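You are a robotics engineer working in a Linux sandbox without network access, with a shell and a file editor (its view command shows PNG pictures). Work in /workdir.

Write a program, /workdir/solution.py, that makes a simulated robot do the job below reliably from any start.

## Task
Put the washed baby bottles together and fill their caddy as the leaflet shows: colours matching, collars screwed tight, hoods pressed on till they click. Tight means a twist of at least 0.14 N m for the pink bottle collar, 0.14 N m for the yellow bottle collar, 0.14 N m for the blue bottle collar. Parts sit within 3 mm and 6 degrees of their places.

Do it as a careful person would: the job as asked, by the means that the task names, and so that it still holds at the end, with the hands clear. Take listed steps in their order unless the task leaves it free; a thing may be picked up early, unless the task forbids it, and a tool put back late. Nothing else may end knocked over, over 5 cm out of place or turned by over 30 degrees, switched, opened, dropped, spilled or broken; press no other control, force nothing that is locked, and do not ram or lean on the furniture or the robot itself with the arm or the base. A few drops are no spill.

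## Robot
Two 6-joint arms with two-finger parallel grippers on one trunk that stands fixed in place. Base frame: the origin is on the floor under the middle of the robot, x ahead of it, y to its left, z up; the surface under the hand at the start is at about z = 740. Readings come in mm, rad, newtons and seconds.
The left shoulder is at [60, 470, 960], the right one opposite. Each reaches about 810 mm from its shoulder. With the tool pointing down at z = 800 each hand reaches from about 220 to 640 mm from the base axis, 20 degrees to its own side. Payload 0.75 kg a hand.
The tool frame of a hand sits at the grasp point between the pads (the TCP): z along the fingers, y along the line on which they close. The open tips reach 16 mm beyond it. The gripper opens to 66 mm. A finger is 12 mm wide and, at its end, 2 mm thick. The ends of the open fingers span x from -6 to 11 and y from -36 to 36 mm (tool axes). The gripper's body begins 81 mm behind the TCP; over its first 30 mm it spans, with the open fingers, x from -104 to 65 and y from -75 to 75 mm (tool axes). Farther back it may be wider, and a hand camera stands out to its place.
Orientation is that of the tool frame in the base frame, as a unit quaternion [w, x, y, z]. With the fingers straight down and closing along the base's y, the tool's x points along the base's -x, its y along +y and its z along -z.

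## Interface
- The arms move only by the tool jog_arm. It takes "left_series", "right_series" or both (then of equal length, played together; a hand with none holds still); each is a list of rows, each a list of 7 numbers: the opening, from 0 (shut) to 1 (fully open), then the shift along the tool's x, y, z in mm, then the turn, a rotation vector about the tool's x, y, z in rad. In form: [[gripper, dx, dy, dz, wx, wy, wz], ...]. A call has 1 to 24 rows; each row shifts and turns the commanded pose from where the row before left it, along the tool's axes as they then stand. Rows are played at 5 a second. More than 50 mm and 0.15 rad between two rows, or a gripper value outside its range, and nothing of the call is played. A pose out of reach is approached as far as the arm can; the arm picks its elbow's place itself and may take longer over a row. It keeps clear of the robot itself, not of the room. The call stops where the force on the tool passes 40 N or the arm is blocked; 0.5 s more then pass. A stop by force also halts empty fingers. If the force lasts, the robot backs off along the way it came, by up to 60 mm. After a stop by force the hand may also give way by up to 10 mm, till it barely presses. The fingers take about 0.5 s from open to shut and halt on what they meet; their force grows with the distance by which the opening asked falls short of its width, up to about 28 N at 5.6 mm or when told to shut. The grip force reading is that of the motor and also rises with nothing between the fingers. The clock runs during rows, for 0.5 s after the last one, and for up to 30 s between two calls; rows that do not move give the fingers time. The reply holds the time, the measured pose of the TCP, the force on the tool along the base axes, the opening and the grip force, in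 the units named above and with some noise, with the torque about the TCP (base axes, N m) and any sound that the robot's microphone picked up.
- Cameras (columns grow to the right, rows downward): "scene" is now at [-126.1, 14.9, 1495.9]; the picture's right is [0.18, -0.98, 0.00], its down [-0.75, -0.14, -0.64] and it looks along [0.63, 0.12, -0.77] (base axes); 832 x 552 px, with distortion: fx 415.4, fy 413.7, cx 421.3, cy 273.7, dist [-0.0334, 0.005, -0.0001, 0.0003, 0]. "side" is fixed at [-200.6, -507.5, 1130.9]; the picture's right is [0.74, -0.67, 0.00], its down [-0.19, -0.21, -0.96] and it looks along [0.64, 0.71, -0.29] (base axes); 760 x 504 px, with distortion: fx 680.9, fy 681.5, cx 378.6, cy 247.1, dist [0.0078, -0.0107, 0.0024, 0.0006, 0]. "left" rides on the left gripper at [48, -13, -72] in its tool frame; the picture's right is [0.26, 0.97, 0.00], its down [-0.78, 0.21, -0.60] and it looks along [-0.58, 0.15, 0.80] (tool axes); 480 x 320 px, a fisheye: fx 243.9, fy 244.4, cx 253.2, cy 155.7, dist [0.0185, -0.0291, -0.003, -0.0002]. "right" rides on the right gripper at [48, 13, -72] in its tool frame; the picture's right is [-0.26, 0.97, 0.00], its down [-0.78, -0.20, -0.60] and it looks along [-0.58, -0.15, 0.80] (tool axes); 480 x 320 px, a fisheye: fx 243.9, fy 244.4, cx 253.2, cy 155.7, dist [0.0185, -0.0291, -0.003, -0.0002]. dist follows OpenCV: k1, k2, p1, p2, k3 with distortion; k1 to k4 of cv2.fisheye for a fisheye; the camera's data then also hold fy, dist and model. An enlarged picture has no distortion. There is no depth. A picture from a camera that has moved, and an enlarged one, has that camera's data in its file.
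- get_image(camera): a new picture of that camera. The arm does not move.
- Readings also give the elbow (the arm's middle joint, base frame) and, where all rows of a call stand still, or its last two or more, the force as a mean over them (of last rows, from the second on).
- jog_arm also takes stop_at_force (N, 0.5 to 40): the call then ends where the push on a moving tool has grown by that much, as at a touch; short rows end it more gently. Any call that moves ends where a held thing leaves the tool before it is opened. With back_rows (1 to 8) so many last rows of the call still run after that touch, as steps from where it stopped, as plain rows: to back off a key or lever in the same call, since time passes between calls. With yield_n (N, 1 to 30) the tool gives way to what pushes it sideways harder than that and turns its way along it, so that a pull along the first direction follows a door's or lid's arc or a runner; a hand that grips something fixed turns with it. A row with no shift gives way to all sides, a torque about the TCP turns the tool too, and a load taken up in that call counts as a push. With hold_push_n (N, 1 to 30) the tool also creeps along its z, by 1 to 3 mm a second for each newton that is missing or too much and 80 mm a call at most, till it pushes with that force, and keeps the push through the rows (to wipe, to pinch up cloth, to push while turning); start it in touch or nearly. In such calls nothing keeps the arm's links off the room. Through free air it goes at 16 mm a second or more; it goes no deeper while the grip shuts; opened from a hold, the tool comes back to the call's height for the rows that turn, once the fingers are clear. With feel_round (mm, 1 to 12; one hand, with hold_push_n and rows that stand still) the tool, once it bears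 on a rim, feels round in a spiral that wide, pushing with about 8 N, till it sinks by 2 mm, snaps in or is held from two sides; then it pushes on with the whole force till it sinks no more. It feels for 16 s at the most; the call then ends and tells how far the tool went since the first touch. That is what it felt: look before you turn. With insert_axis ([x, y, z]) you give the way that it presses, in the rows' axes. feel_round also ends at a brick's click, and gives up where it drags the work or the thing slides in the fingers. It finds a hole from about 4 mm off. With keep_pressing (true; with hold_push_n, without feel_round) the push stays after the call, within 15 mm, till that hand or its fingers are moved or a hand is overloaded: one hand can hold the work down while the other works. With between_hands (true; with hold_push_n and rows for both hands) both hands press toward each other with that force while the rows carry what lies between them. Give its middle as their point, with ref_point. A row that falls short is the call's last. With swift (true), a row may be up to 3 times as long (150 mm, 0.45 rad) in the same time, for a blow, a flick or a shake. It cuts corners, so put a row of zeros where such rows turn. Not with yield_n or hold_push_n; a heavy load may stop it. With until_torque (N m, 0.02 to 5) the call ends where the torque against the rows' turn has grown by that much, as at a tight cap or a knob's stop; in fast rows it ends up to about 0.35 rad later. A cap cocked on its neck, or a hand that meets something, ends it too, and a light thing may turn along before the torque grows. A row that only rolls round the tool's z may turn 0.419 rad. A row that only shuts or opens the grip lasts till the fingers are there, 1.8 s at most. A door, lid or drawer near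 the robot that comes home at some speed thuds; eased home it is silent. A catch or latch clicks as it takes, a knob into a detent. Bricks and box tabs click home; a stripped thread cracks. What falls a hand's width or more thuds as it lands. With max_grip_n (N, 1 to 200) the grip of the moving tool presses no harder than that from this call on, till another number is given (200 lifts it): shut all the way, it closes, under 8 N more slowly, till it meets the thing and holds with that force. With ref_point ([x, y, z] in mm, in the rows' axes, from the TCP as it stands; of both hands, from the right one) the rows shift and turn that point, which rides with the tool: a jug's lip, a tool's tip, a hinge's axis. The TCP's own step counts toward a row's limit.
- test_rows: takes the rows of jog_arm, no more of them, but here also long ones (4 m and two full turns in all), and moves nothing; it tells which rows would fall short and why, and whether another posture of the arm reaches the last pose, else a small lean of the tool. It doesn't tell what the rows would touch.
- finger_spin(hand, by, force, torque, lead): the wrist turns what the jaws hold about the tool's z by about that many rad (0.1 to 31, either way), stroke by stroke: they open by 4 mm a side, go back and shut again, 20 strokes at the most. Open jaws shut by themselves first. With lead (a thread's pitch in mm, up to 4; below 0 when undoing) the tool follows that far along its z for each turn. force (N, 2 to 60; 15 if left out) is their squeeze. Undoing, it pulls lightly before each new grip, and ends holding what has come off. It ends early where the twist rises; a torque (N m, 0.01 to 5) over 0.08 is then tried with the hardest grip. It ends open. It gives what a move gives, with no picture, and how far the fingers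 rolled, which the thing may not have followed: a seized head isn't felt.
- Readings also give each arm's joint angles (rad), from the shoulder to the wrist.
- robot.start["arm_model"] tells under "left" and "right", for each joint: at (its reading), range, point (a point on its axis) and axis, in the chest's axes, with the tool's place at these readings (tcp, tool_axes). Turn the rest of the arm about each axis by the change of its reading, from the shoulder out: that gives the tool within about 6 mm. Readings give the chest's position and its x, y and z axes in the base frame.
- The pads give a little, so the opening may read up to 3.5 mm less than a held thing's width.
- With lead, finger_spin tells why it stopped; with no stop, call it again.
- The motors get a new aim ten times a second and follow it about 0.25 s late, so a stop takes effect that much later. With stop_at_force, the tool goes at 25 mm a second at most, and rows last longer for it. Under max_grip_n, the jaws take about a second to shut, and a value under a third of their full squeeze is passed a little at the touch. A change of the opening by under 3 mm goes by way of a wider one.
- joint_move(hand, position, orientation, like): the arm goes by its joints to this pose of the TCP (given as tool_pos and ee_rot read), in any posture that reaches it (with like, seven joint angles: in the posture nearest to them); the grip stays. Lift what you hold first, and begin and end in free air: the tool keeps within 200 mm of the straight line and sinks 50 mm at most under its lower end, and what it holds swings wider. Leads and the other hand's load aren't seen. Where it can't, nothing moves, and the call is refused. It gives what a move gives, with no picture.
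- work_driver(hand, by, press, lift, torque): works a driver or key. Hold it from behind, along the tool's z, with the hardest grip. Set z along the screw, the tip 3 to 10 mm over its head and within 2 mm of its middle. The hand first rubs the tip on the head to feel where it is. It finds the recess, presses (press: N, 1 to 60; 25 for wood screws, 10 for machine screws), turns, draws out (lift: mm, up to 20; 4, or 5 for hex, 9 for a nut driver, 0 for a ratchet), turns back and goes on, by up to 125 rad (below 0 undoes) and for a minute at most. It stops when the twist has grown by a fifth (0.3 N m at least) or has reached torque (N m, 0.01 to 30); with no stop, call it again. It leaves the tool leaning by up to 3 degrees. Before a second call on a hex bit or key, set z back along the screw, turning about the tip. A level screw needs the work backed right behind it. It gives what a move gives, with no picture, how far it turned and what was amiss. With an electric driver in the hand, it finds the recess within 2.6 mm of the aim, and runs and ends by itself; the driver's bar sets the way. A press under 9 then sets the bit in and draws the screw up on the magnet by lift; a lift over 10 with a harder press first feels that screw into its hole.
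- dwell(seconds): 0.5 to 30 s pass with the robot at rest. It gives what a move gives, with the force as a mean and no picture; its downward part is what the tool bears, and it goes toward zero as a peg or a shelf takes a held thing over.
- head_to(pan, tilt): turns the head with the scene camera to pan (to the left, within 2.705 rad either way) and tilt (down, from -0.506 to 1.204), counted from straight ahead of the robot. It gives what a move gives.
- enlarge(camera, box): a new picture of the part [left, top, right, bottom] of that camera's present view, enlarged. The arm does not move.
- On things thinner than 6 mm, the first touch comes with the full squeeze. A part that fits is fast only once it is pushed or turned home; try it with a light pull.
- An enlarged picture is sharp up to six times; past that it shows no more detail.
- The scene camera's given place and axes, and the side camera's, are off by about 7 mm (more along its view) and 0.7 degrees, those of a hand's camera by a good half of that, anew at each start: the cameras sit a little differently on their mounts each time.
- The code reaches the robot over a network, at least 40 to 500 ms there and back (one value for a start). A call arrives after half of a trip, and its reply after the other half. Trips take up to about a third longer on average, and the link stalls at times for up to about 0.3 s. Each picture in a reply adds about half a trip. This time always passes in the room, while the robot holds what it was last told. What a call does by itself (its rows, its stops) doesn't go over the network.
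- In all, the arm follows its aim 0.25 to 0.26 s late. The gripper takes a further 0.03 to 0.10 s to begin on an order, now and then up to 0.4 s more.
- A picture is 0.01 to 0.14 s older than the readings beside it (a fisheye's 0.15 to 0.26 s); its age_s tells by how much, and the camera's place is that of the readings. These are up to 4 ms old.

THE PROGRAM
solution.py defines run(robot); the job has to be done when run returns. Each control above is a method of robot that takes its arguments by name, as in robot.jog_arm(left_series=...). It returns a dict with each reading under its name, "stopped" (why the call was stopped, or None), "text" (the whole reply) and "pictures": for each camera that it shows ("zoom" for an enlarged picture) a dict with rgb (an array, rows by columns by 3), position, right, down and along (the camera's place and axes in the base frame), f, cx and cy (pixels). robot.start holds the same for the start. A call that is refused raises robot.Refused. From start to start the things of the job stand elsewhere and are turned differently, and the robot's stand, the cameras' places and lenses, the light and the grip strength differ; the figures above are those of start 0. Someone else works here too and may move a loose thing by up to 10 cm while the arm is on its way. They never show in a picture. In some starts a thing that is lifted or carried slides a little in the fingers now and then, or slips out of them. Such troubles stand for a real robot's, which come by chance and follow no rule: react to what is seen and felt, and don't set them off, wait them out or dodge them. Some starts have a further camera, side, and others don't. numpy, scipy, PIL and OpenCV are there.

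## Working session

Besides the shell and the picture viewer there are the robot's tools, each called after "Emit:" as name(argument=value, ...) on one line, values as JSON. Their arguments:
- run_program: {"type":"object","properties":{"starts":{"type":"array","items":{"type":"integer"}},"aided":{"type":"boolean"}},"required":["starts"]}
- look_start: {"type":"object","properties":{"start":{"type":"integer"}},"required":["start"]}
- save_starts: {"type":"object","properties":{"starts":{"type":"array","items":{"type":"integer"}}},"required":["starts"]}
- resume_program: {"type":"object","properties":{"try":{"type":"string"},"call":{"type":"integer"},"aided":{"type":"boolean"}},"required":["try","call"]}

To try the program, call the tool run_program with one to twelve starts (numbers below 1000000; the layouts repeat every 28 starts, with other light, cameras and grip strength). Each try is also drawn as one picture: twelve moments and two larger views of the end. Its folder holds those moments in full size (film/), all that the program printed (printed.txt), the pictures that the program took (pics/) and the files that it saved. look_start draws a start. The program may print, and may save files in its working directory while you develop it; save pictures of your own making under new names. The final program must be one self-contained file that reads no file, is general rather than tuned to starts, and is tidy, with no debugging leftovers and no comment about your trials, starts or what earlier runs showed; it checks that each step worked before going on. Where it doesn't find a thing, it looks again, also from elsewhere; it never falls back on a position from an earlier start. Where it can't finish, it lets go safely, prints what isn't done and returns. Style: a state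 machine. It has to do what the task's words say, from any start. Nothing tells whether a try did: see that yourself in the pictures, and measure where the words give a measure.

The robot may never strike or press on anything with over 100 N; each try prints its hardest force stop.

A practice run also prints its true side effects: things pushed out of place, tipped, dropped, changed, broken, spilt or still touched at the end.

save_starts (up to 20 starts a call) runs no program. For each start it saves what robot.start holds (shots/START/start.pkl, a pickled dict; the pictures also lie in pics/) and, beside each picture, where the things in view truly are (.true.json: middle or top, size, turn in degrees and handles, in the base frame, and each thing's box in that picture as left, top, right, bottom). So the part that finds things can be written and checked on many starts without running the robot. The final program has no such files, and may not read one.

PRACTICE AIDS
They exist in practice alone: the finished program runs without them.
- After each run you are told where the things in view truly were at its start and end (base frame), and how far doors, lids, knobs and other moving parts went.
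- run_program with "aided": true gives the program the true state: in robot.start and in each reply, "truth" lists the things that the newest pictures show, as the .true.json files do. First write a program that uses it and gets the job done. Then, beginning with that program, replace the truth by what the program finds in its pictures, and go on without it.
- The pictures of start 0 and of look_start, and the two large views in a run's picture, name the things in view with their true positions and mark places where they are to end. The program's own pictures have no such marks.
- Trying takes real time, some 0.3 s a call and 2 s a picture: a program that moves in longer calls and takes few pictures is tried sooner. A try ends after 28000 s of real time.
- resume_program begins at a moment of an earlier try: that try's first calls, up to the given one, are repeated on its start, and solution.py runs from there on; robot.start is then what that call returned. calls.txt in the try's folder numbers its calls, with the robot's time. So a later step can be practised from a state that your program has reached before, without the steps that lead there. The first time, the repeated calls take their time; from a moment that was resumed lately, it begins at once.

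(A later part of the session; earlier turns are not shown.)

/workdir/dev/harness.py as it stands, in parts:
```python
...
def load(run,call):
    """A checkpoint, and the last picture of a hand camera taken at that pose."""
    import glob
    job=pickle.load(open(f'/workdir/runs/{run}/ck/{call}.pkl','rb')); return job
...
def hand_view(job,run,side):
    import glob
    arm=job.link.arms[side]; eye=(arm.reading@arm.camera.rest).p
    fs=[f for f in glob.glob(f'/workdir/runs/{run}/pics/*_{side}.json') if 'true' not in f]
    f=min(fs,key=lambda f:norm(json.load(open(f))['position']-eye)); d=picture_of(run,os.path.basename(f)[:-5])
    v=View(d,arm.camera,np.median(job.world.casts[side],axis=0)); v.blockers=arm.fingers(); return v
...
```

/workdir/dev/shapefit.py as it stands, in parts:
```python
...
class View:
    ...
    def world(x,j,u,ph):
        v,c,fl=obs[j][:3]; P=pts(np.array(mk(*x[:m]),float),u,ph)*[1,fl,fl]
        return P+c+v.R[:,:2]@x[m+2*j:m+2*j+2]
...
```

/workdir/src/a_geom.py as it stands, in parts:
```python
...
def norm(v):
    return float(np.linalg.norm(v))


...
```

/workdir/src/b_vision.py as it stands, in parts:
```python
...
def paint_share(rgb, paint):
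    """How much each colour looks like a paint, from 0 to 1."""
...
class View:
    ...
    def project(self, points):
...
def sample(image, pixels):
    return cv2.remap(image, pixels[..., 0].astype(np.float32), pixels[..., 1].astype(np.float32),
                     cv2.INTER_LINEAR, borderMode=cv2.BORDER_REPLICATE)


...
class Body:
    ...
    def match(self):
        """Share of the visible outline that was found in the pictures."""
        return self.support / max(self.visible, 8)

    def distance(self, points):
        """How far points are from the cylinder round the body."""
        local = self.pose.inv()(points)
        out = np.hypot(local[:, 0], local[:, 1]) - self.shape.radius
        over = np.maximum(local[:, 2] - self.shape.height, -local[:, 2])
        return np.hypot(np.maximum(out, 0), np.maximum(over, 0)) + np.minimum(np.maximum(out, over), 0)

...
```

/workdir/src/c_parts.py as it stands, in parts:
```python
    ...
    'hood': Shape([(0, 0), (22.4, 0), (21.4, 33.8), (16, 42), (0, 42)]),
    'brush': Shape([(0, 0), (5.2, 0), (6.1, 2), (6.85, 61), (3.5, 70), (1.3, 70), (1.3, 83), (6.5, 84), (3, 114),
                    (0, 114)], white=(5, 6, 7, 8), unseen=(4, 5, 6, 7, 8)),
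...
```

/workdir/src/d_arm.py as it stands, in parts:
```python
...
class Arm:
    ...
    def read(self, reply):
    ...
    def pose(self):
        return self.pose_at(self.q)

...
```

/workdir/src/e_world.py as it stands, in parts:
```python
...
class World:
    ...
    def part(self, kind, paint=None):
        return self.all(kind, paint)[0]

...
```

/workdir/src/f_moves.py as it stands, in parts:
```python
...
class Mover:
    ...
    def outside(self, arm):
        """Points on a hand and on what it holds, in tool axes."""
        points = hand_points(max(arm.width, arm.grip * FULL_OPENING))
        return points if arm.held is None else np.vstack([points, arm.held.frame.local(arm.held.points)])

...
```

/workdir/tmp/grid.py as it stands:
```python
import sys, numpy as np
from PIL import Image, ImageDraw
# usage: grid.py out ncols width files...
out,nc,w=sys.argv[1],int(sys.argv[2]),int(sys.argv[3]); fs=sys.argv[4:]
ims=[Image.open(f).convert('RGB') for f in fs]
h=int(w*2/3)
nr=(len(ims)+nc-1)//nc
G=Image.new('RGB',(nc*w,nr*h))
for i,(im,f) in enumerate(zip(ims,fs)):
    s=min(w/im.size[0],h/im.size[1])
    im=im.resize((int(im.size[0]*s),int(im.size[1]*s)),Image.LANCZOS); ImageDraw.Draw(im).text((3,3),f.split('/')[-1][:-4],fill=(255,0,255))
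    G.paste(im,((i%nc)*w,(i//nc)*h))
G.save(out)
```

View /workdir/tmp/a.png

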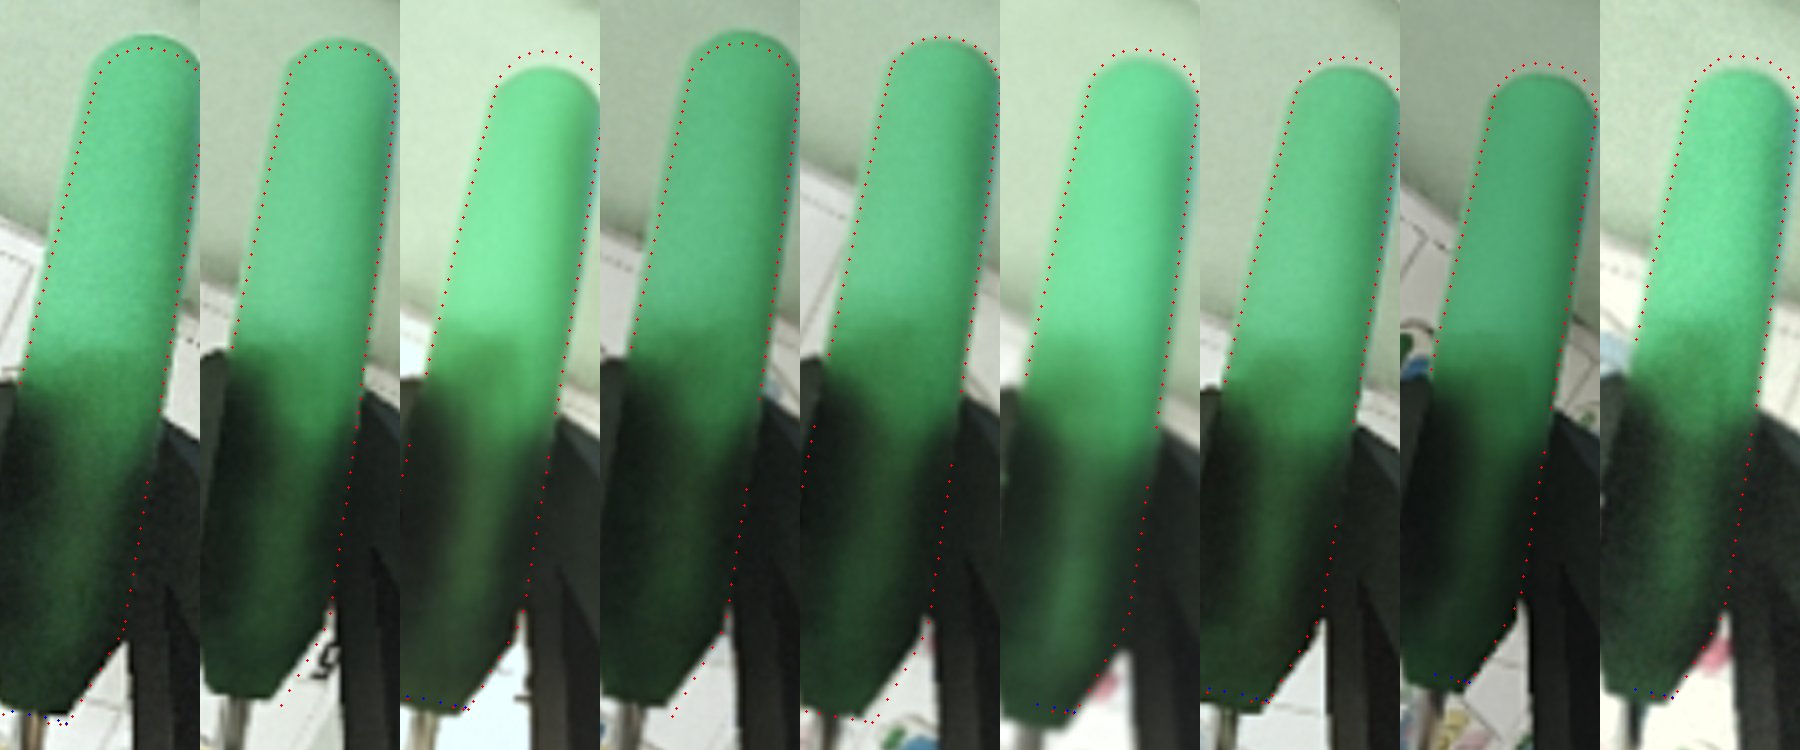

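```bash
cd /workdir; sed -i "s/(5.2, 0), (6.1, 2), (6.85, 61)/(5.5, 0), (6.55, 2), (6.95, 61)/" src/c_parts.py; sed -n 560,600p runs/019_start46/log.txt | cut -c1-200; echo ...; sed -n 645,692p runs/019_start46/log.txt | cut -c1-200
```

```text
   #314 t617 jog_a l n24 {'hold_push_n': 23, 'until_torque': 0.21000000000000002} p[497.3 196.2 876.1] w35.7 g21.7 F[-4.   2.   2.6] Mz-0.07 stopped in row 9 (left hand): the torque grew by the amount
     turned twist 0.45 -0.07 [  1.3  -2.6 127.9] stopped in row 9 (left hand): the torque grew by the amount asked; the commanded pose is now the measured one
   #315 t618 joint l n0  p[494.2 199.1 875.7] w35.7 g21.5 F[-10.6   6.4  -1.2] Mz0.04  
   #316 t621 jog_a l n4  p[494.2 199.3 875.5] w63.6 g0.0 F[ 2.7 -2.1  1.2] Mz0.0  
   #317 t623 jog_a l n5  p[494.2 199.5 935.2] w63.6 g0.1 F[ 0.8 -0.5 -5.5] Mz-0.02  
  look318 0.9s pcup0.6 ycup0.5 bcup0.4 pbot1.0 ybot0.4 bbot0.9 pcol0.8 ycol0.9 bcol0.9 yhoo0.8 otea0.9 otea1.0 otea0.8
  truth caddy [495.0, 196.0, 854.0] tilt 0 vs 2 err [ 0.5  3.4 -2.6] rel [-0.1 -0.2 -2.3] m0.94  ('yaws', [17.0, -137.0])
     sits [-0.3  0.  92.4] 1.5
     == CHOOSE ('collar', 'yellow')
CHECKPOINT 318 CHOOSE
     == PICK ('collar', 'blue')
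CHECKPOINT 318 PICK
     plan left 12.0 [-54.   0.] False
   #319 t627 jog_a l n9  p[388.5  20.2 835.7] w63.6 g0.0 F[-9.  12.4  1.5] Mz0.04  
  look320 0.5s bcup0.7 bbot1.0 pcol0.9 bcol1.0 phoo0.9 gtub0.9
  truth table [390.0, 16.0, 751.0] tilt 0 vs 0 err [ 0.5  3.7 -0.4] rel [ 0.   0.4 -0.1] m0.97  
   #321 t630 jog_a l n2  p[390.5  19.6 802.7] w63.6 g0.1 F[ 1.2 -2.2  3. ] Mz0.0  
  look322 0.4s bcup0.8 pcol0.8 bcol0.0 phoo0.8
  truth table [366.0, 91.0, 751.0] tilt 0 vs 0 err [ 24.6 -71.4  -0.4] rel [ 23.8 -74.5   0.2] m0.00  
PICK: the blue collar is not where it was
     == RECOVER ('collar', 'blue')
CHECKPOINT 322 RECOVER
   #324 t633 jog_a l n3  p[389.9  20.9 848.8] w63.6 g0.1 F[ 0.1 -0.7 -4.9] Mz0.01  
     == CHOOSE ('collar', 'blue')
CHECKPOINT 324 CHOOSE
     == PICK ('collar', 'blue')
CHECKPOINT 324 PICK
     plan left 12.0 [-51.   0.] False
   #325 t636 jog_a l n8  p[366.4  92.8 836.5] w63.6 g0.1 F[  8.5 -11.3  -2.7] Mz-0.04  
  look326 0.5s ycup0.6 bcup0.7 ybot0.5 pcol0.8 bcol1.0 phoo0.8 yhoo0.7 gtub0.9
  truth table [366.0, 91.0, 751.0] tilt 0 vs 0 err [ 0.5  2.7 -0.3] rel [-0.2 -0.5  0.7] m0.96  
   #327 t638 jog_a l n2  p[365.6  93.  802.8] w63.6 g0.1 F[ 1.5 -2.4  3.5] Mz-0.04  
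  look328 0.6s ycup0.9 bcup0.3 pcol0.7 bcol1.0 phoo0.6 yhoo0.6 gtub0.8
  truth table [366.0, 91.0, 751.0] tilt 0 vs 0 err [ 0.4  2.8 -0.3] rel [-0.2 -0.5  0.7] m0.99  
   #329 t641 jog_a l n2  p[367.9  95.6 777.1] w63.6 g0.1 F[ 1.  -1.7  3. ] Mz0.05  
   #330 t642 jog_a l n5  p[365.9  94.7 761.3] w63.6 g0.0 F[-5.   6.   3.1] Mz0.0  
  look331 0.4s pcol0.8 bcol0.8 phoo0.8 gtub0.9
  truth table [366.0, 91.0, 751.0] tilt 0 vs 0 err [ 0.2  3.1 -0.3] rel [-0.5 -0.   0.3] m0.83  
     miss [-0.1 -1.5 -0.8] 0.0
   #332 t646 jog_a l n5 {'max_grip_n': 200} p[366.5  94.4 761.1] w45.6 g21.7 F[-5.2  5.9  3.6] Mz-0.02  
   #333 t648 jog_a l n6  p[366.   95.2 819. ] w45.6 g21.8 F[ 1.  -1.2 -6.6] Mz0.02  
...
   #359 t717 jog_a l n24 {'hold_push_n': 23, 'until_torque': 0.21000000000000002} p[495.3 112.8 876.6] w36.1 g21.7 F[-4.3  3.6  0.2] Mz-0.03 stopped in row 13 (left hand): the torque grew by the amoun
     turned twist 0.73 -0.02 [ -0.8  -1.5 128.3] stopped in row 13 (left hand): the torque grew by the amount asked; the commanded pose is now the measured one
   #360 t718 joint l n0  p[496.6 115.7 876.9] w36.1 g22.0 F[-12.2  11.1  -1.8] Mz0.05  
   #361 t721 jog_a l n4  p[496.8 116.  877.1] w64.0 g0.1 F[-3.5  3.8 -0.7] Mz-0.02  
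   #362 t723 jog_a l n5  p[494.8 114.4 936.7] w64.0 g0.0 F[-15.2  13.1  -4. ] Mz-0.03  
  look363 0.5s bcup0.5 bbot0.9 pcol0.9 bcol0.9 phoo0.8 yhoo0.9 gtub0.6
  truth caddy [495.0, 110.0, 854.0] tilt 0 vs 0 err [ 0.2  4.1 -0.3] rel [-0.3  0.4  0.4] m0.89  ('yaws', [-88.0, 120.0])
     sits [ 0.  -0.1 94.7] 0.3
     == CHOOSE ('collar', 'blue')
CHECKPOINT 363 CHOOSE
     == PICK ('collar', 'pink')
CHECKPOINT 363 PICK
     plan right 8.5 [43. 20.] False
   #364 t729 jog_a l n18  p[ 270.2  436.2 1009.5] w64.0 g0.2 F[ 7.1 -1.8  2.8] Mz0.0  
   #365 t733 jog_a r n16  p[509.3 -50.6 833.8] w65.5 g0.1 F[-11.3 -10.5   1.2] Mz-0.09  
  look366 0.6s bcup1.0 pcol0.5 yhoo0.6 gtub0.8
  truth table [531.0, -36.0, 751.0] tilt 0 vs 0 err [ 0.6  3.1 -0.3] rel [ 0.1 -1.   0.7] m0.53  
   #367 t735 jog_a r n2  p[519.1 -41.6 801.6] w65.5 g0.0 F[-12.2 -12.4   1.5] Mz-0.01  
  look368 0.4s pcol0.2 yhoo0.5 gtub0.9
  truth table [531.0, -36.0, 751.0] tilt 0 vs 0 err [ 1.2  3.1 -0.3] rel [ 0.6 -1.1  0.7] m0.16  
PICK: the pink collar is not where it was
     == RECOVER ('collar', 'pink')
CHECKPOINT 368 RECOVER
   #370 t738 jog_a r n3  p[508.7 -52.1 849.2] w65.5 g0.0 F[13.5 12.8 -3.4] Mz0.0  
     == CHOOSE ('collar', 'pink')
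CHECKPOINT 370 CHOOSE
     == FIND ('collar', 'pink')
CHECKPOINT 370 FIND
   #371 t742 jog_a r n16  p[ 270.1 -434.9 1010.4] w65.5 g0.2 F[6.5 2.1 1.9] Mz0.02  
  look374 0.4s pcup0.9 ycup0.9 pbot0.7 ybot0.4 ycol1.0 otea1.0 otea0.8 gbru0.9
  truth lost [531.0, -36.0, 751.0] tilt 0 vs 0 err [ 1.3  2.8 -0.3] rel [ 1.5 -0.8 -0. ] m0.16  
  look374 0.9s pcup0.9 ycup0.9 bcup0.8 pbot0.7 ybot0.5 bbot0.7 ycol1.0 bcol0.9 yhoo1.0 bhoo0.2 otea0.9 otea1.0 otea0.8 gtub0.9 gbru0.9
  truth lost [531.0, -36.0, 751.0] tilt 0 vs 0 err [ 1.3  2.8 -0.3] rel [ 0.7 -0.7  0. ] m0.16  
  look374 0.6s ycup0.9 bcup0.9 ybot0.6 bbot0.6 ycol1.0 bcol0.9 phoo1.0 yhoo1.0 otea0.9 otea0.8 gtub1.0
  truth lost [531.0, -36.0, 751.0] tilt 0 vs 0 err [ 1.3  2.8 -0.3] rel [ 0.7 -0.6  0.3] m0.16  
     == CHOOSE ('collar', 'pink')
CHECKPOINT 374 CHOOSE
     == PICK ('collar', 'pink')
CHECKPOINT 374 PICK
     plan right 8.5 [43. 20.] False
   #375 t754 jog_a r n16  p[510.1 -50.5 833.6] w65.5 g0.2 F[-11.3 -11.5   1.7] Mz-0.02  
  look376 0.8s bcup1.0 pcol0.2 yhoo0.4 gtub0.8
  truth table [531.0, -36.0, 751.0] tilt 0 vs 0 err [ 0.7  2.7 -0.3] rel [ 0.4 -1.2  0.8] m0.23  
PICK: the pink collar is not where it was
     == RECOVER ('collar', 'pink')
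CHECKPOINT 376 RECOVER
   #378 t758 jog_a r n3  p[498.9 -58.7 882.8] w65.5 g0.0 F[12.2 11.6 -1.9] Mz0.0  
     == CHOOSE ('collar', 'pink')
```

```bash
cd /workdir; python3 tmp/grid.py tmp/a.png 2 800 runs/019_start46/ov/0366.jpg runs/019_start46/ov/0368.jpg runs/019_start46/ov/0376.jpg runs/019_start46/ov/0318.jpg; python3 - <<'E'
import sys; sys.path[:0]=['/workdir/dev']
from harness import *
job=load('019_start46',368); print(job.world.casts['right']); print(job.world.casts['left'][-5:])
v=hand_view(job,'019_start46','right'); p=job.part
px=v.project(p.pose(np.array([[-21,0,15],[-23,0,7],[0,21,15],[0,-21,15],[-16,0,21]])))
c=sample(v.rgb,px[None])[0]; print(c, paint_share(c,'pink'))
E
```

```text
[array([0.93, 1.  , 1.08]), array([0.93, 1.  , 1.08]), array([0.92, 1.  , 1.08]), array([0.93, 1.  , 1.1 ]), array([0.93, 1.  , 1.11]), array([0.93, 1.  , 1.11]), array([0.93, 1.  , 1.11]), array([0.93, 1.  , 1.11]), array([0.91, 1.  , 1.05]), array([0.93, 1.  , 1.11]), array([0.93, 1.  , 1.11]), array([0.93, 1.  , 1.11]), array([0.93, 1.  , 1.12]), array([0.93, 1.  , 1.12]), array([0.92, 1.  , 1.13]), array([0.91, 1.  , 1.14]), array([0.77, 1.  , 3.04]), array([0.92, 1.  , 1.06]), array([0.92, 1.  , 1.07])]
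[array([0.98, 1.  , 1.08]), array([0.98, 1.  , 1.08]), array([0.99, 1.  , 1.09]), array([0.99, 1.  , 1.09]), array([0.99, 1.  , 1.05])]
[[235.92 225.13 250.22]
 [236.02 254.52 281.11]
 [236.8  244.63 266.4 ]
 [236.78 217.88 236.7 ]
 [234.76 249.02 273.79]] [0.   0.   0.   0.24 0.  ]
```

View /workdir/tmp/a.png

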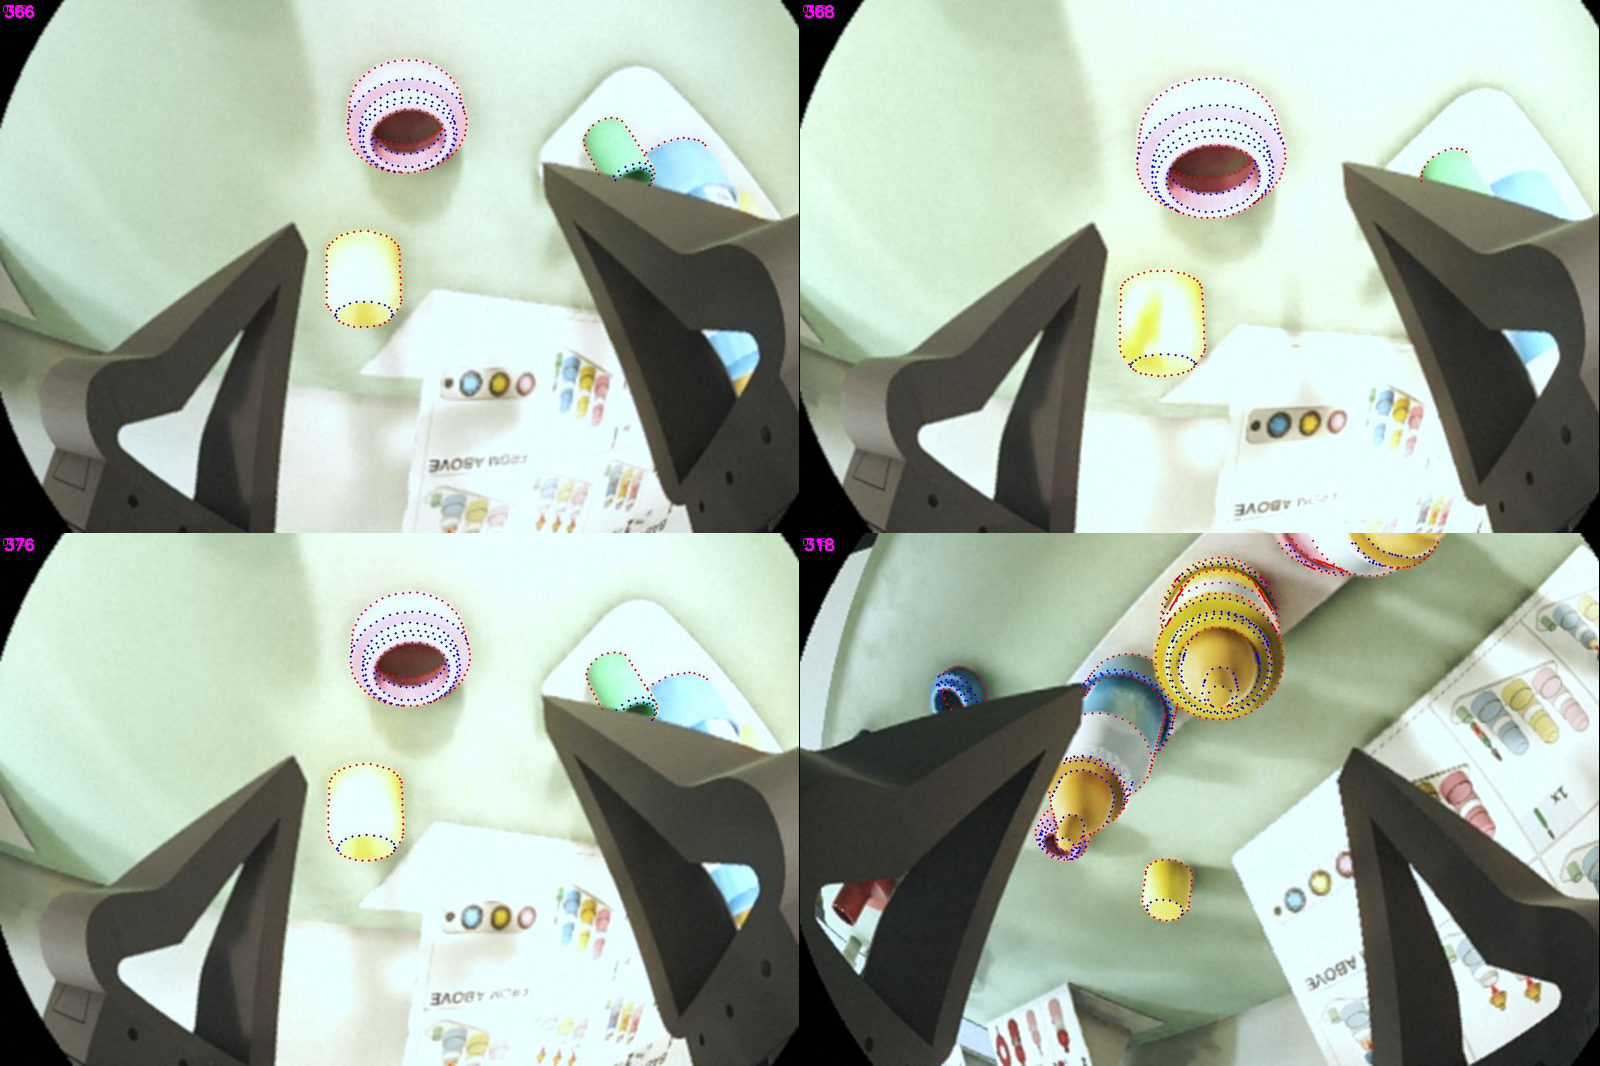

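```bash
cd /workdir; cat > tmp/slides.py <<'E'
import re,sys,numpy as np
for f in sys.argv[1:]:
    st=None; last=None; out=[]; lastT={}
    for i,l in enumerate(open(f)):
        m=re.match(r"\s+== (\w+) \('(\w+)', '(\w+)'",l)
        if m: st=m.groups()
        m=re.match(r"  truth (\w+) \[(.*?)\] tilt (\d+) vs (\d+) err \[(.*?)\] rel \[(.*?)\] m([\d.]+)(?: \(array\(\[(.*?)\]\), array\(\[(.*?)\]\))?",l)
        if not m: continue
        if m[1]=='hand':
            p=np.array(m[8].split(','),float); z=np.array(m[9].split(','),float); e=np.array(m[5].split(),float)
            if last and last[0]==st[1:] and np.linalg.norm(z-last[2])<0.8 and (np.linalg.norm(p-last[1])>2.5 or np.linalg.norm(z-last[2])>0.06 or abs(e[2]-last[3][2])>3): out.append(f'  L{i+1} {st} {last[1]}->{p} z {last[2]}->{z} errz {last[3][2]}->{e[2]} m{m[7]}')
            last=(st[1:],p,z,e)
        else:
            last=None
            if m[1] in('table','board') and np.hypot(*np.array(m[5].split(),float)[:2])>14: out.append(f'  L{i+1} {st} moved err {m[5]} now {m[2]}')
    print(f); print('\n'.join(out))
E
python3 tmp/slides.py runs/019*/log.txt | grep -v '^$' | cut -c1-200
```

```text
runs/019_start29/log.txt
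runs/019_start32/log.txt
  L480 ('PICK', 'collar', 'yellow') moved err -21.6  68.8  -0.3 now 304.0, -116.0, 751.0
runs/019_start33/log.txt
runs/019_start35/log.txt
runs/019_start36/log.txt
  L1023 ('PLACE', 'brush', 'green') [37.2 -0.  41.9]->[36.  -0.1 44.1] z [-0.69  0.   -0.72]->[-0.57 -0.02 -0.82] errz 0.8->-0.5 m0.74
runs/019_start39/log.txt
  L254 ('HAND_ACROSS', 'bottle', 'yellow') [-0.4  0.3 -9. ]->[-0.3  0.2 -9.3] z [ 0. -0.  1.]->[ 0.05 -0.    1.  ] errz 0.1->12.1 m0.36
  L257 ('HAND_ACROSS', 'bottle', 'yellow') [-0.3  0.2 -9.3]->[-0.9  0.1  3.2] z [ 0.05 -0.    1.  ]->[ 0.06 -0.    1.  ] errz 12.1->-0.3 m0.97
runs/019_start41/log.txt
runs/019_start43/log.txt
runs/019_start45/log.txt
runs/019_start46/log.txt
  L578 ('PICK', 'collar', 'blue') moved err  24.6 -71.4  -0.4 now 366.0, 91.0, 751.0
runs/019_start47/log.txt
runs/019_start51/log.txt
```

```bash
cd /workdir; grep -n -E 'bhoo' runs/019_start46/log.txt | sed -E 's/^([0-9]+): *(look[0-9]+).*(bhoo[0-9.]+).*/\1 \2 \3/' | tr '\n' ';'; echo; sed -n 1,42p runs/019_start32/log.txt | cut -c1-210; python3 tmp/grid.py tmp/a.png 2 800 $(ls runs/019_start32/ov/*.jpg | sed -n 8,11p)
```

```text
10 look12 bhoo1.0;14 look16 bhoo0.9;21 look24 bhoo1.0;52 look39 bhoo1.0;105 look72 bhoo1.0;163 look100 bhoo1.0;211 look130 bhoo1.0;264 look155 bhoo1.0;318 look188 bhoo0.4;504 look281 bhoo0.3;507 look283 bhoo0.3;511 look286 bhoo0.4;516 look289 bhoo0.5;676 look374 bhoo0.2;699 look382 bhoo1.0;701 look382 bhoo1.0;722 look390 bhoo1.0;724 look390 bhoo1.0;
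     == PREPARE None
   #1 t1 joint r n0  p[351.1  -7.9 954.6] w66.0 g0.0 F[-4.8 -8.3 -4. ] Mz0.01  
   #2 t5 jog_a r n17  p[ 269.9 -436.5 1009.6] w66.0 g0.0 F[6.1 0.6 2.8] Mz-0.02  
   #3 t6 joint l n0  p[ 397.8  451.5 1038.3] w66.0 g0.0 F[ 2.8 -1.3 -1.4] Mz0.03  
   #4 t8 jog_a l n7  p[ 269.8  437.2 1011.8] w66.0 g0.1 F[ 6.8 -0.9  3.2] Mz-0.01  
  look9 0.0s 
  look9 0.0s 
  look9 0.0s 
   #10 t26 jog_a r n12  p[ 379.  -120.8  929.7] w66.0 g0.1 F[-6.8 -6.7  0.3] Mz0.0  
  look12 1.1s bcup0.9 pcol0.8 ycol0.9 phoo1.0 bhoo0.9 gtub1.0
   #13 t31 jog_a r n9  p[450.3 -99.8 901.2] w66.0 g0.0 F[0.1 0.8 3.1] Mz0.02  
  look14 0.8s bcup1.0 pcol0.9 bcol0.9 phoo1.0 yhoo0.9 otea0.9 gtub0.9
   #15 t37 jog_a r n17  p[350.  -41.1 900.3] w66.0 g0.1 F[ -5.9 -10.2  -0.2] Mz-0.02  
  look16 0.6s bcup0.9 bbot0.6 pcol0.9 ycol1.0 bcol0.9 phoo1.0 otea1.0 otea1.0 gtub1.0
   #17 t44 jog_a r n23  p[ 270.8 -436.  1010.6] w66.0 g0.0 F[5.5 2.2 1.3] Mz0.03  
   #18 t46 jog_a l n10  p[418.9 231.6 928.8] w66.0 g0.2 F[-6.8  6.  -0.8] Mz-0.03  
  look20 0.6s pcup1.0 ycup0.9 bcup1.0 pbot0.8 bbot0.6 bcol0.8 otea1.0 otea1.0
   #21 t53 jog_a l n18  p[480.3 161.5 900.7] w66.0 g0.0 F[-4.4  3.7  1.1] Mz0.1  
  look22 0.5s ycup0.9 bcup0.6 pcol0.7 phoo0.9 yhoo1.0 bhoo0.9 otea1.0 gtub0.9
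   #23 t58 jog_a l n12  p[379.5  80.2 898.4] w66.0 g0.1 F[  8.4 -10.   -1.9] Mz-0.02  
  look24 0.4s ycup0.9 bcup0.8 pcol0.8 ycol0.9 bcol1.0 phoo0.9 yhoo1.0 gtub0.9
     == CHOOSE None
CHECKPOINT 24 CHOOSE
     == PICK ('bottle', 'blue')
CHECKPOINT 24 PICK
     plan left 12.0 [12.  0.] False
   #25 t63 jog_a l n15  p[388.8 542.6 918.7] w66.0 g0.1 F[ 9.1  2.  -2.5] Mz0.02  
  look26 0.4s pbot0.7 ybot1.0 bbot0.3 otea1.0
  truth board [388.0, 542.0, 800.0] tilt 180 vs 180 err [-2.4  0.1  0.5] rel [ 0.   0.6 -0. ] m0.33  
PICK: the blue bottle is not where it was
     == RECOVER ('bottle', 'blue')
CHECKPOINT 26 RECOVER
     == CHOOSE ('bottle', 'blue')
CHECKPOINT 27 CHOOSE
     == PICK ('bottle', 'blue')
CHECKPOINT 27 PICK
     plan left 12.0 [12.  0.] False
   #28 t66 jog_a l n3  p[386.2 542.7 917.7] w66.0 g0.1 F[10.1  1.8 -0.7] Mz-0.03  
  look29 0.2s pbot0.7 ybot1.0 bbot0.4 otea1.0
  truth board [388.0, 542.0, 800.0] tilt 180 vs 180 err [-2.3  0.2  0.5] rel [ 0.1  0.7 -0. ] m0.40  
   #30 t68 jog_a l n2  p[386.1 542.5 884.6] w66.0 g0.1 F[1.1 1.  5.3] Mz0.0  
  look31 0.4s pbot0.7 ybot1.0 bbot0.5 otea0.9
```

View /workdir/tmp/a.png

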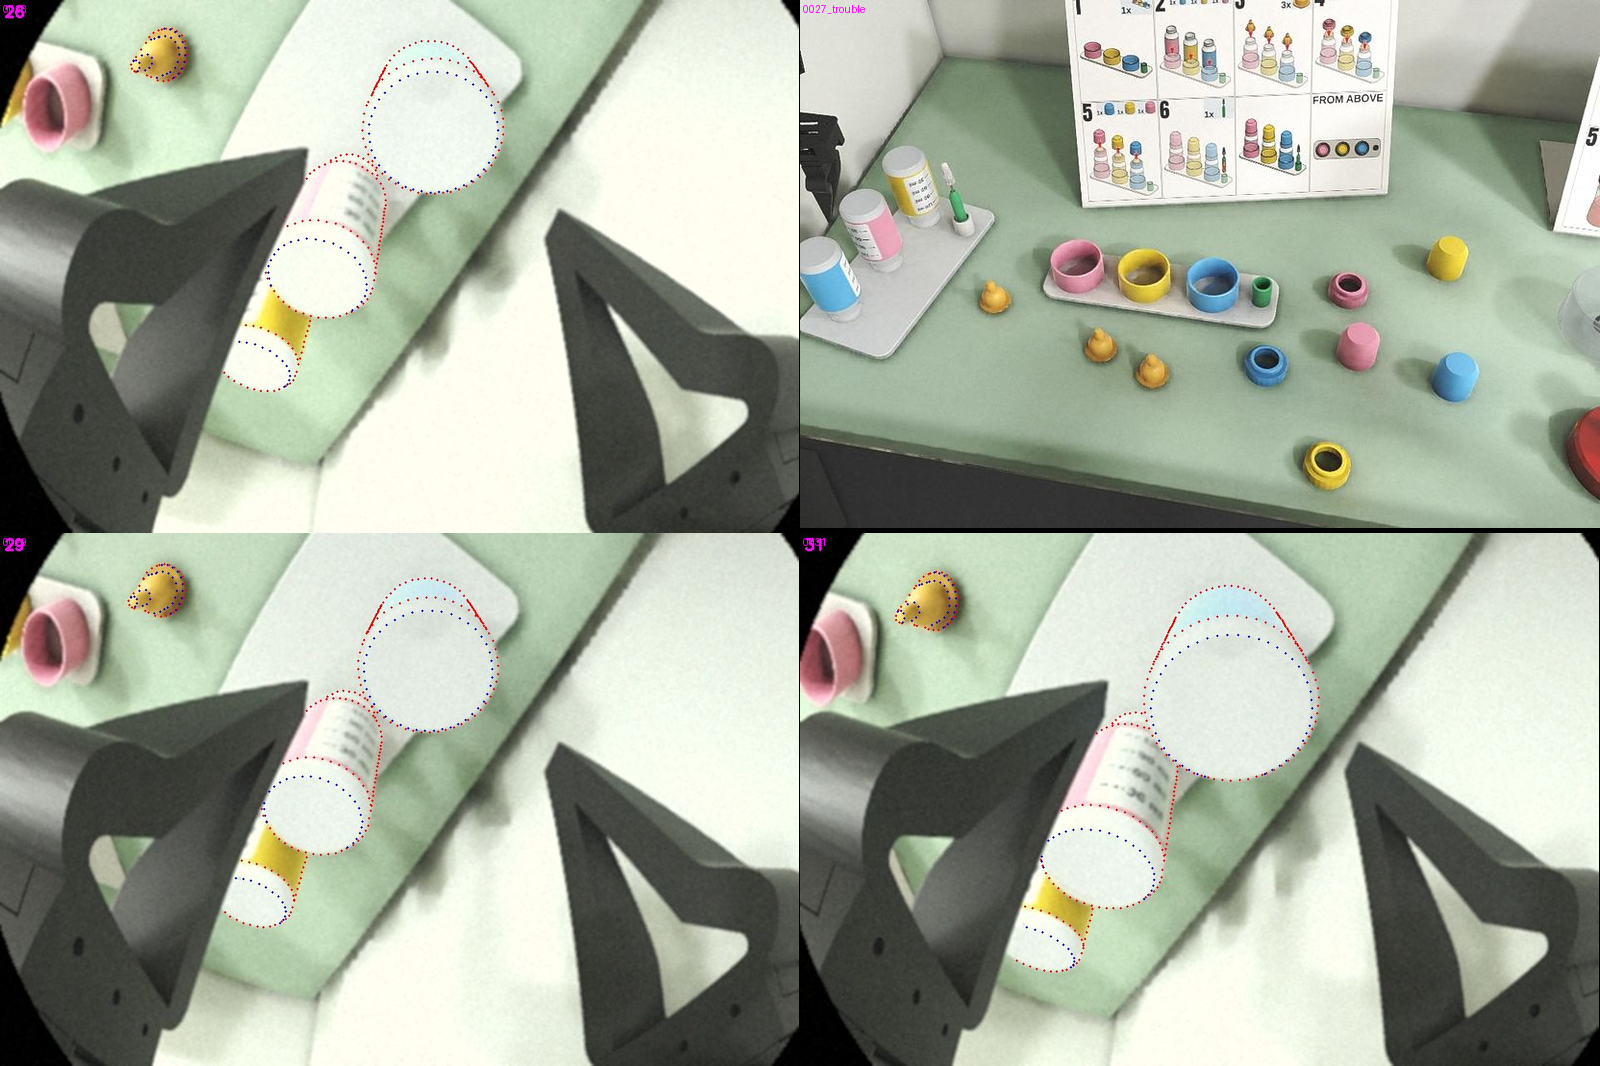

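```bash
cd /workdir; sed -n 264,320p runs/019_start46/log.txt | grep -E '#|==|miss' | cut -c1-120; python3 - <<'E'
import sys; sys.path[:0]=['/workdir/dev']
from harness import *
import re
L=open('runs/019_start46/log.txt').read()
for c,n in re.findall(r'CHECKPOINT (\d+) (TURN_OVER|HAND_BACK)',L):
    job=load('019_start46',c); a=job.right; P=a.pose(job.mover.outside(a)); h=job.world.part('hood','blue')
    print(c,n,a.pose.p.round(),a.pose.R[:,0].round(2),a.q.round(2),'lowest',P[P[:,2].argmin()].round(),'gap',h.distance(P).min().round(1))
E
```

```text
   #156 t318 jog_a r n24  p[ 488.2 -294.   948.6] w65.9 g0.0 F[-6.  -2.9  1.8] Mz-0.14  
   #157 t324 jog_a r n24  p[336.  -57.9 900.3] w65.9 g0.0 F[-3.4 -1.7  4.6] Mz-0.18  
   #158 t325 jog_a r n1  p[328.1 -56.2 899.5] w65.9 g0.0 F[-3.9 -3.5  4.6] Mz-0.12  
   #160 t328 jog_a r n3  p[327.4  -8.7 900.7] w65.9 g0.0 F[-4.9 -5.9  4.7] Mz0.2  
   #162 t331 jog_a r n2  p[324.6  17.8 901.2] w65.9 g0.2 F[-5.3 -6.4  4. ] Mz0.21  
   #163 t332 jog_a r n5  p[328.9  30.9 900.4] w65.9 g0.1 F[-4.7 -6.6  3.7] Mz0.18  
     miss [0.4 1.1 2.3] 0.7
   #165 t335 jog_a r n2  p[325.   20.3 900.1] w65.9 g0.0 F[ 5.8  7.2 -8. ] Mz-0.23  
   #166 t337 jog_a r n5  p[328.6  31.9 902.2] w65.9 g0.0 F[-4.4 -7.4  3.7] Mz0.21  
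     miss [ 0.3 -0.8  0.2] 0.3
   #168 t340 jog_a r n5 {'max_grip_n': 200} p[329.1  32.2 902.1] w47.5 g21.2 F[-4.1 -5.5  5.7] Mz0.03  
   #169 t342 jog_a l n4  p[329.3  31.7 937. ] w65.9 g0.1 F[-1.9  3.2 -0.7] Mz-0.01  
   #170 t344 jog_a l n4  p[ 330.6   33.1 1011.4] w65.9 g0.1 F[-7.9 13.6 -5.2] Mz0.03  
     == CHOOSE ('bottle', 'yellow')
     == TURN_OVER ('bottle', 'yellow')
   #171 t345 jog_a r n3  p[328.9 -26.5 898.6] w47.5 g22.3 F[ 5.1  5.4 -7.9] Mz-0.13  
   #172 t350 jog_a r n24  p[328.6 -26.8 900.7] w47.5 g21.7 F[ 0.1  0.3 -3.6] Mz-0.12  
   #173 t353 jog_a r n10  p[328.9 -26.8 901. ] w47.5 g21.7 F[ 3.7  3.3 -6.1] Mz0.06  
   #174 t355 jog_a r n3  p[328.   32.7 899.5] w47.5 g21.8 F[-4.6 -7.3  3.6] Mz0.21  
     == CHOOSE ('bottle', 'yellow')
     == HAND_BACK ('bottle', 'yellow')
   #176 t358 jog_a l n3  p[ 329.3   32.8 1005.1] w65.9 g0.0 F[ 10.3 -17.4   4.3] Mz0.0  
   #178 t361 jog_a l n2  p[328.8  33.2 975. ] w65.9 g0.0 F[ 10.  -16.4   2.2] Mz0.01  
   #180 t363 jog_a l n2  p[330.4  33.6 951. ] w65.9 g0.0 F[ 0.  -3.1  4.2] Mz0.05  
   #181 t365 jog_a l n5  p[329.   32.4 935.3] w65.9 g0.0 F[-0.8 -0.7  3.2] Mz0.0  
     miss [-0.6  0.4 -0.5] 0.0
   #183 t369 jog_a l n5 {'max_grip_n': 200} p[328.9  32.6 934.5] w51.0 g22.0 F[-0.8  3.3  2.5] Mz-0.01  
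   #184 t370 jog_a r n4  p[330.8  33.4 899.5] w65.5 g0.1 F[0.4 0.3 1.3] Mz0.15  
   #185 t372 jog_a r n4  p[330.1 -56.1 897.3] w65.5 g0.0 F[ 5.4  5.6 -8.1] Mz-0.18  
   #186 t378 jog_a r n24  p[ 350.  -423.6  987.8] w65.5 g0.1 F[ 6.9  3.1 -0.2] Mz0.02  
   #187 t380 jog_a r n6  p[ 270.3 -435.6 1011.3] w65.5 g0.1 F[6.9 1.7 2. ] Mz0.04  
     == CHOOSE ('bottle', 'yellow')
54 TURN_OVER [329.  35. 903.] [-0.01 -0.01  1.  ] [ 0.87  0.71  1.83 -0.86 -1.13 -2.7 ] lowest [ 305. -134.  798.] gap 15.7
59 HAND_BACK [330.  35. 902.] [ 0. -0. -1.] [ 0.86  0.71  1.83 -0.87 -1.12  0.45] lowest [302. -29. 836.] gap 55.4
112 TURN_OVER [331.  32. 903.] [-0.01 -0.    1.  ] [ 0.86  0.71  1.84 -0.87 -1.13 -2.7 ] lowest [ 306. -137.  798.] gap 15.7
117 HAND_BACK [331.  34. 902.] [ 0.01 -0.   -1.  ] [ 0.86  0.71  1.83 -0.87 -1.12  0.45] lowest [304. -30. 836.] gap 55.2
170 TURN_OVER [329.  33. 901.] [-0.  0.  1.] [ 0.86  0.71  1.84 -0.87 -1.12 -2.69] lowest [304. -48. 797.] gap 15.4
175 HAND_BACK [329.  34. 900.] [ 0.01 -0.   -1.  ] [ 0.86  0.71  1.83 -0.87 -1.12  0.45] lowest [301. -30. 834.] gap 53.2
```

```bash
cd /workdir; python3 tmp/slides.py runs/01[4-8]*/log.txt | grep moved | cut -c1-150; cat > tmp/seats.py <<'E'
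import re,sys,collections,numpy as np
S=collections.defaultdict(list)
for f in sys.argv[1:]:
    st=None
    for l in open(f):
        m=re.match(r"\s+== (\w+) \('(\w+)'",l)
        if m: st=m.groups()
        m=re.match(r"\s+sits \[(.*?)\] ([\d.]+)",l)
        if m: v=np.array(m[1].split(),float); S['sits '+st[1]].append((np.hypot(*v[:2]),v[2],float(m[2])))
        m=re.match(r"\s+turned bear \[(.*?)\]",l)
        if m: v=np.array(m[1].split(),float); S['bear'].append((np.hypot(*v[:2]),v[2],0))
        m=re.match(r"\s+turned twist (\S+) (\S+) \[(.*?)\] (\S+)",l)
        if m: v=np.array(m[3].split(),float); S['twist '+m[4]].append((np.hypot(*v[:2]),v[2],float(m[1])))
        m=re.match(r"\s+turned ([\d.]+) (\S+) \[(.*?)\]",l)
        if m: v=np.array(m[3].split(),float); S['stroke %d'%(float(m[1])/4.5)].append((np.hypot(*v[:2]),v[2],float(m[2])))
        m=re.match(r"\s+collar at (\S+) \[(.*?)\] turned grip (\S+) \[(.*?)\]",l)
        if m: v=np.array(m[2].split(),float); w=np.array(m[4].split(),float); S['regrip dz,width,miss'].append((v[2]-float(m[1]),float(m[3]),np.hypot(*w[:2])))
for k,v in sorted(S.items()):
    v=np.array(v); print(f'{k:22s}',len(v),' | '.join('%.1f %.1f %.1f'%(c.min(),np.median(c),c.max()) for c in v.T))
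E
python3 tmp/seats.py runs/019*/log.txt; python3 tmp/stats.py runs/019*/log.txt | cut -c1-170
```

```text
bear                   38 2.3 5.4 7.4 | 126.3 128.8 131.3 | 0.0 0.0 0.0
regrip dz,width,miss   72 -1.1 0.0 2.3 | 23.1 36.1 46.8 | 0.1 1.1 3.6
sits bottle            36 0.0 0.2 0.3 | 0.0 0.2 0.2 | 0.0 0.1 0.3
sits brush             6 0.0 0.2 0.2 | -0.1 0.0 0.1 | 0.0 0.2 0.2
sits collar            34 0.0 0.2 0.4 | 91.4 94.3 95.6 | 0.2 0.8 2.2
sits hood              30 0.0 0.1 0.2 | 109.5 110.1 111.6 | 0.0 0.3 1.8
sits teat              36 0.1 0.3 0.5 | 101.9 102.0 102.1 | 0.0 0.1 0.1
stroke 0               34 0.3 1.3 3.7 | 127.6 129.2 130.8 | -0.0 0.1 0.1
stroke 1               34 0.2 1.2 5.0 | 124.9 129.6 139.7 | -0.0 0.0 0.1
stroke 2               34 0.4 1.0 2.6 | 115.6 118.8 120.8 | -0.0 0.0 0.1
twist None             4 1.7 1.8 2.5 | 126.6 127.7 129.4 | -0.4 2.0 2.1
twist stopped          34 0.6 2.2 4.6 | 126.0 127.6 129.2 | -2.6 0.8 1.9
('bottle', 'HAND_ACROSS', 'hand') 155 dtilt mean 0.4 max 1 rel xy med 0.8 p90 1.6 z med 0.8 sd 1.1 match min 0.36 p10 0.66 med 0.76
('bottle', 'HAND_BACK', 'hand') 150 dtilt mean 0.2 max 2 rel xy med 0.9 p90 1.4 z med 1.3 sd 0.6 match min 0.55 p10 0.68 med 0.79
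('bottle', 'PICK', 'board') 114 dtilt mean 0.0 max 0 rel xy med 0.8 p90 1.5 z med 0.0 sd 0.4 match min 0.33 p10 0.59 med 0.73
('bottle', 'PICK', 'hand') 36 dtilt mean 0.4 max 2 rel xy med 1.2 p90 1.8 z med -0.1 sd 0.5 match min 0.49 p10 0.63 med 0.81
('bottle', 'PLACE', 'caddy') 36 dtilt mean 0.0 max 0 rel xy med 0.7 p90 1.3 z med 0.0 sd 0.4 match min 0.78 p10 0.84 med 0.95
('bottle', 'PLACE', 'hand') 111 dtilt mean 0.3 max 1 rel xy med 0.8 p90 1.4 z med 0.6 sd 0.7 match min 0.64 p10 0.77 med 0.86
('bottle', 'TURN_OVER', 'hand') 36 dtilt mean 0.2 max 1 rel xy med 1.3 p90 2.3 z med 0.4 sd 1.1 match min 0.52 p10 0.56 med 0.66
('brush', 'PICK', 'board') 33 dtilt mean 0.0 max 0 rel xy med 1.0 p90 1.4 z med -0.1 sd 0.2 match min 0.87 p10 0.88 med 0.93
('brush', 'PICK', 'hand') 10 dtilt mean 0.6 max 1 rel xy med 1.9 p90 2.8 z med 1.2 sd 0.2 match min 0.61 p10 0.64 med 0.71
('brush', 'PLACE', 'caddy') 6 dtilt mean 0.0 max 0 rel xy med 0.8 p90 1.4 z med -0.5 sd 0.1 match min 0.87 p10 0.88 med 0.90
('brush', 'PLACE', 'hand') 87 dtilt mean 1.4 max 10 rel xy med 4.3 p90 5.5 z med 1.3 sd 1.0 match min 0.55 p10 0.66 med 0.72
('collar', 'FERRY', 'hand') 38 dtilt mean 0.6 max 1 rel xy med 1.4 p90 2.0 z med 0.3 sd 0.4 match min 0.61 p10 0.79 med 0.83
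('collar', 'FERRY', 'table') 19 dtilt mean 0.0 max 0 rel xy med 1.5 p90 2.3 z med -0.1 sd 0.2 match min 0.78 p10 0.86 med 0.97
('collar', 'FIND', 'lost') 9 dtilt mean 0.0 max 0 rel xy med 0.9 p90 1.4 z med 0.1 sd 0.2 match min 0.16 p10 0.16 med 0.23
('collar', 'PICK', 'hand') 53 dtilt mean 0.4 max 2 rel xy med 0.9 p90 1.5 z med 0.9 sd 0.5 match min 0.72 p10 0.76 med 0.80
('collar', 'PICK', 'table') 190 dtilt mean 0.0 max 0 rel xy med 0.7 p90 1.4 z med 0.6 sd 0.3 match min 0.00 p10 0.79 med 0.91
('collar', 'PLACE', 'hand') 86 dtilt mean 0.6 max 1 rel xy med 0.6 p90 0.9 z med 0.2 sd 0.6 match min 0.77 p10 0.81 med 0.87
('collar', 'SCREW', 'caddy') 106 dtilt mean 1.0 max 2 rel xy med 0.5 p90 1.1 z med 0.0 sd 0.8 match min 0.66 p10 0.86 med 0.92
('hood', 'FERRY', 'hand') 58 dtilt mean 0.5 max 1 rel xy med 1.3 p90 1.9 z med -0.3 sd 0.6 match min 0.57 p10 0.82 med 0.96
('hood', 'FERRY', 'table') 29 dtilt mean 0.0 max 0 rel xy med 1.3 p90 1.9 z med -0.7 sd 0.3 match min 0.62 p10 0.98 med 0.99
('hood', 'PICK', 'hand') 59 dtilt mean 0.3 max 1 rel xy med 0.7 p90 1.4 z med 0.1 sd 0.5 match min 0.72 p10 0.87 med 0.91
('hood', 'PICK', 'table') 212 dtilt mean 0.0 max 0 rel xy med 0.8 p90 1.4 z med 0.1 sd 0.4 match min 0.66 p10 0.89 med 0.96
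('hood', 'PLACE', 'hand') 80 dtilt mean 0.2 max 1 rel xy med 0.6 p90 1.1 z med -0.6 sd 0.5 match min 0.63 p10 0.79 med 0.87
('hood', 'PRESS', 'caddy') 30 dtilt mean 0.3 max 2 rel xy med 0.3 p90 0.9 z med -0.1 sd 0.5 match min 0.48 p10 0.76 med 0.83
('teat', 'FERRY', 'hand') 4 dtilt mean 0.0 max 0 rel xy med 0.6 p90 0.8 z med 0.3 sd 0.3 match min 0.88 p10 0.90 med 0.94
('teat', 'FERRY', 'table') 2 dtilt mean 0.0 max 0 rel xy med 0.5 p90 0.6 z med -0.2 sd 0.1 match min 0.86 p10 0.87 med 0.91
('teat', 'PICK', 'hand') 38 dtilt mean 0.2 max 1 rel xy med 0.6 p90 1.1 z med 0.2 sd 0.5 match min 0.76 p10 0.88 med 0.93
('teat', 'PICK', 'table') 123 dtilt mean 0.0 max 0 rel xy med 0.6 p90 1.1 z med -0.2 sd 0.2 match min 0.80 p10 0.89 med 0.97
('teat', 'PLACE', 'caddy') 36 dtilt mean 0.0 max 0 rel xy med 0.4 p90 0.9 z med 0.1 sd 0.2 match min 0.93 p10 0.96 med 0.99
('teat', 'PLACE', 'hand') 102 dtilt mean 0.2 max 1 rel xy med 0.6 p90 0.9 z med 0.5 sd 0.4 match min 0.87 p10 0.90 med 0.95Traceback (most recent call last):
  File "/workdir/tmp/slides.py", line 10, in <module>
    p=np.array(m[8].split(','),float); z=np.array(m[9].split(','),float); e=np.array(m[5].split(),float)
               ^^^^^^^^^^
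AttributeError: 'NoneType' object has no attribute 'split'
```

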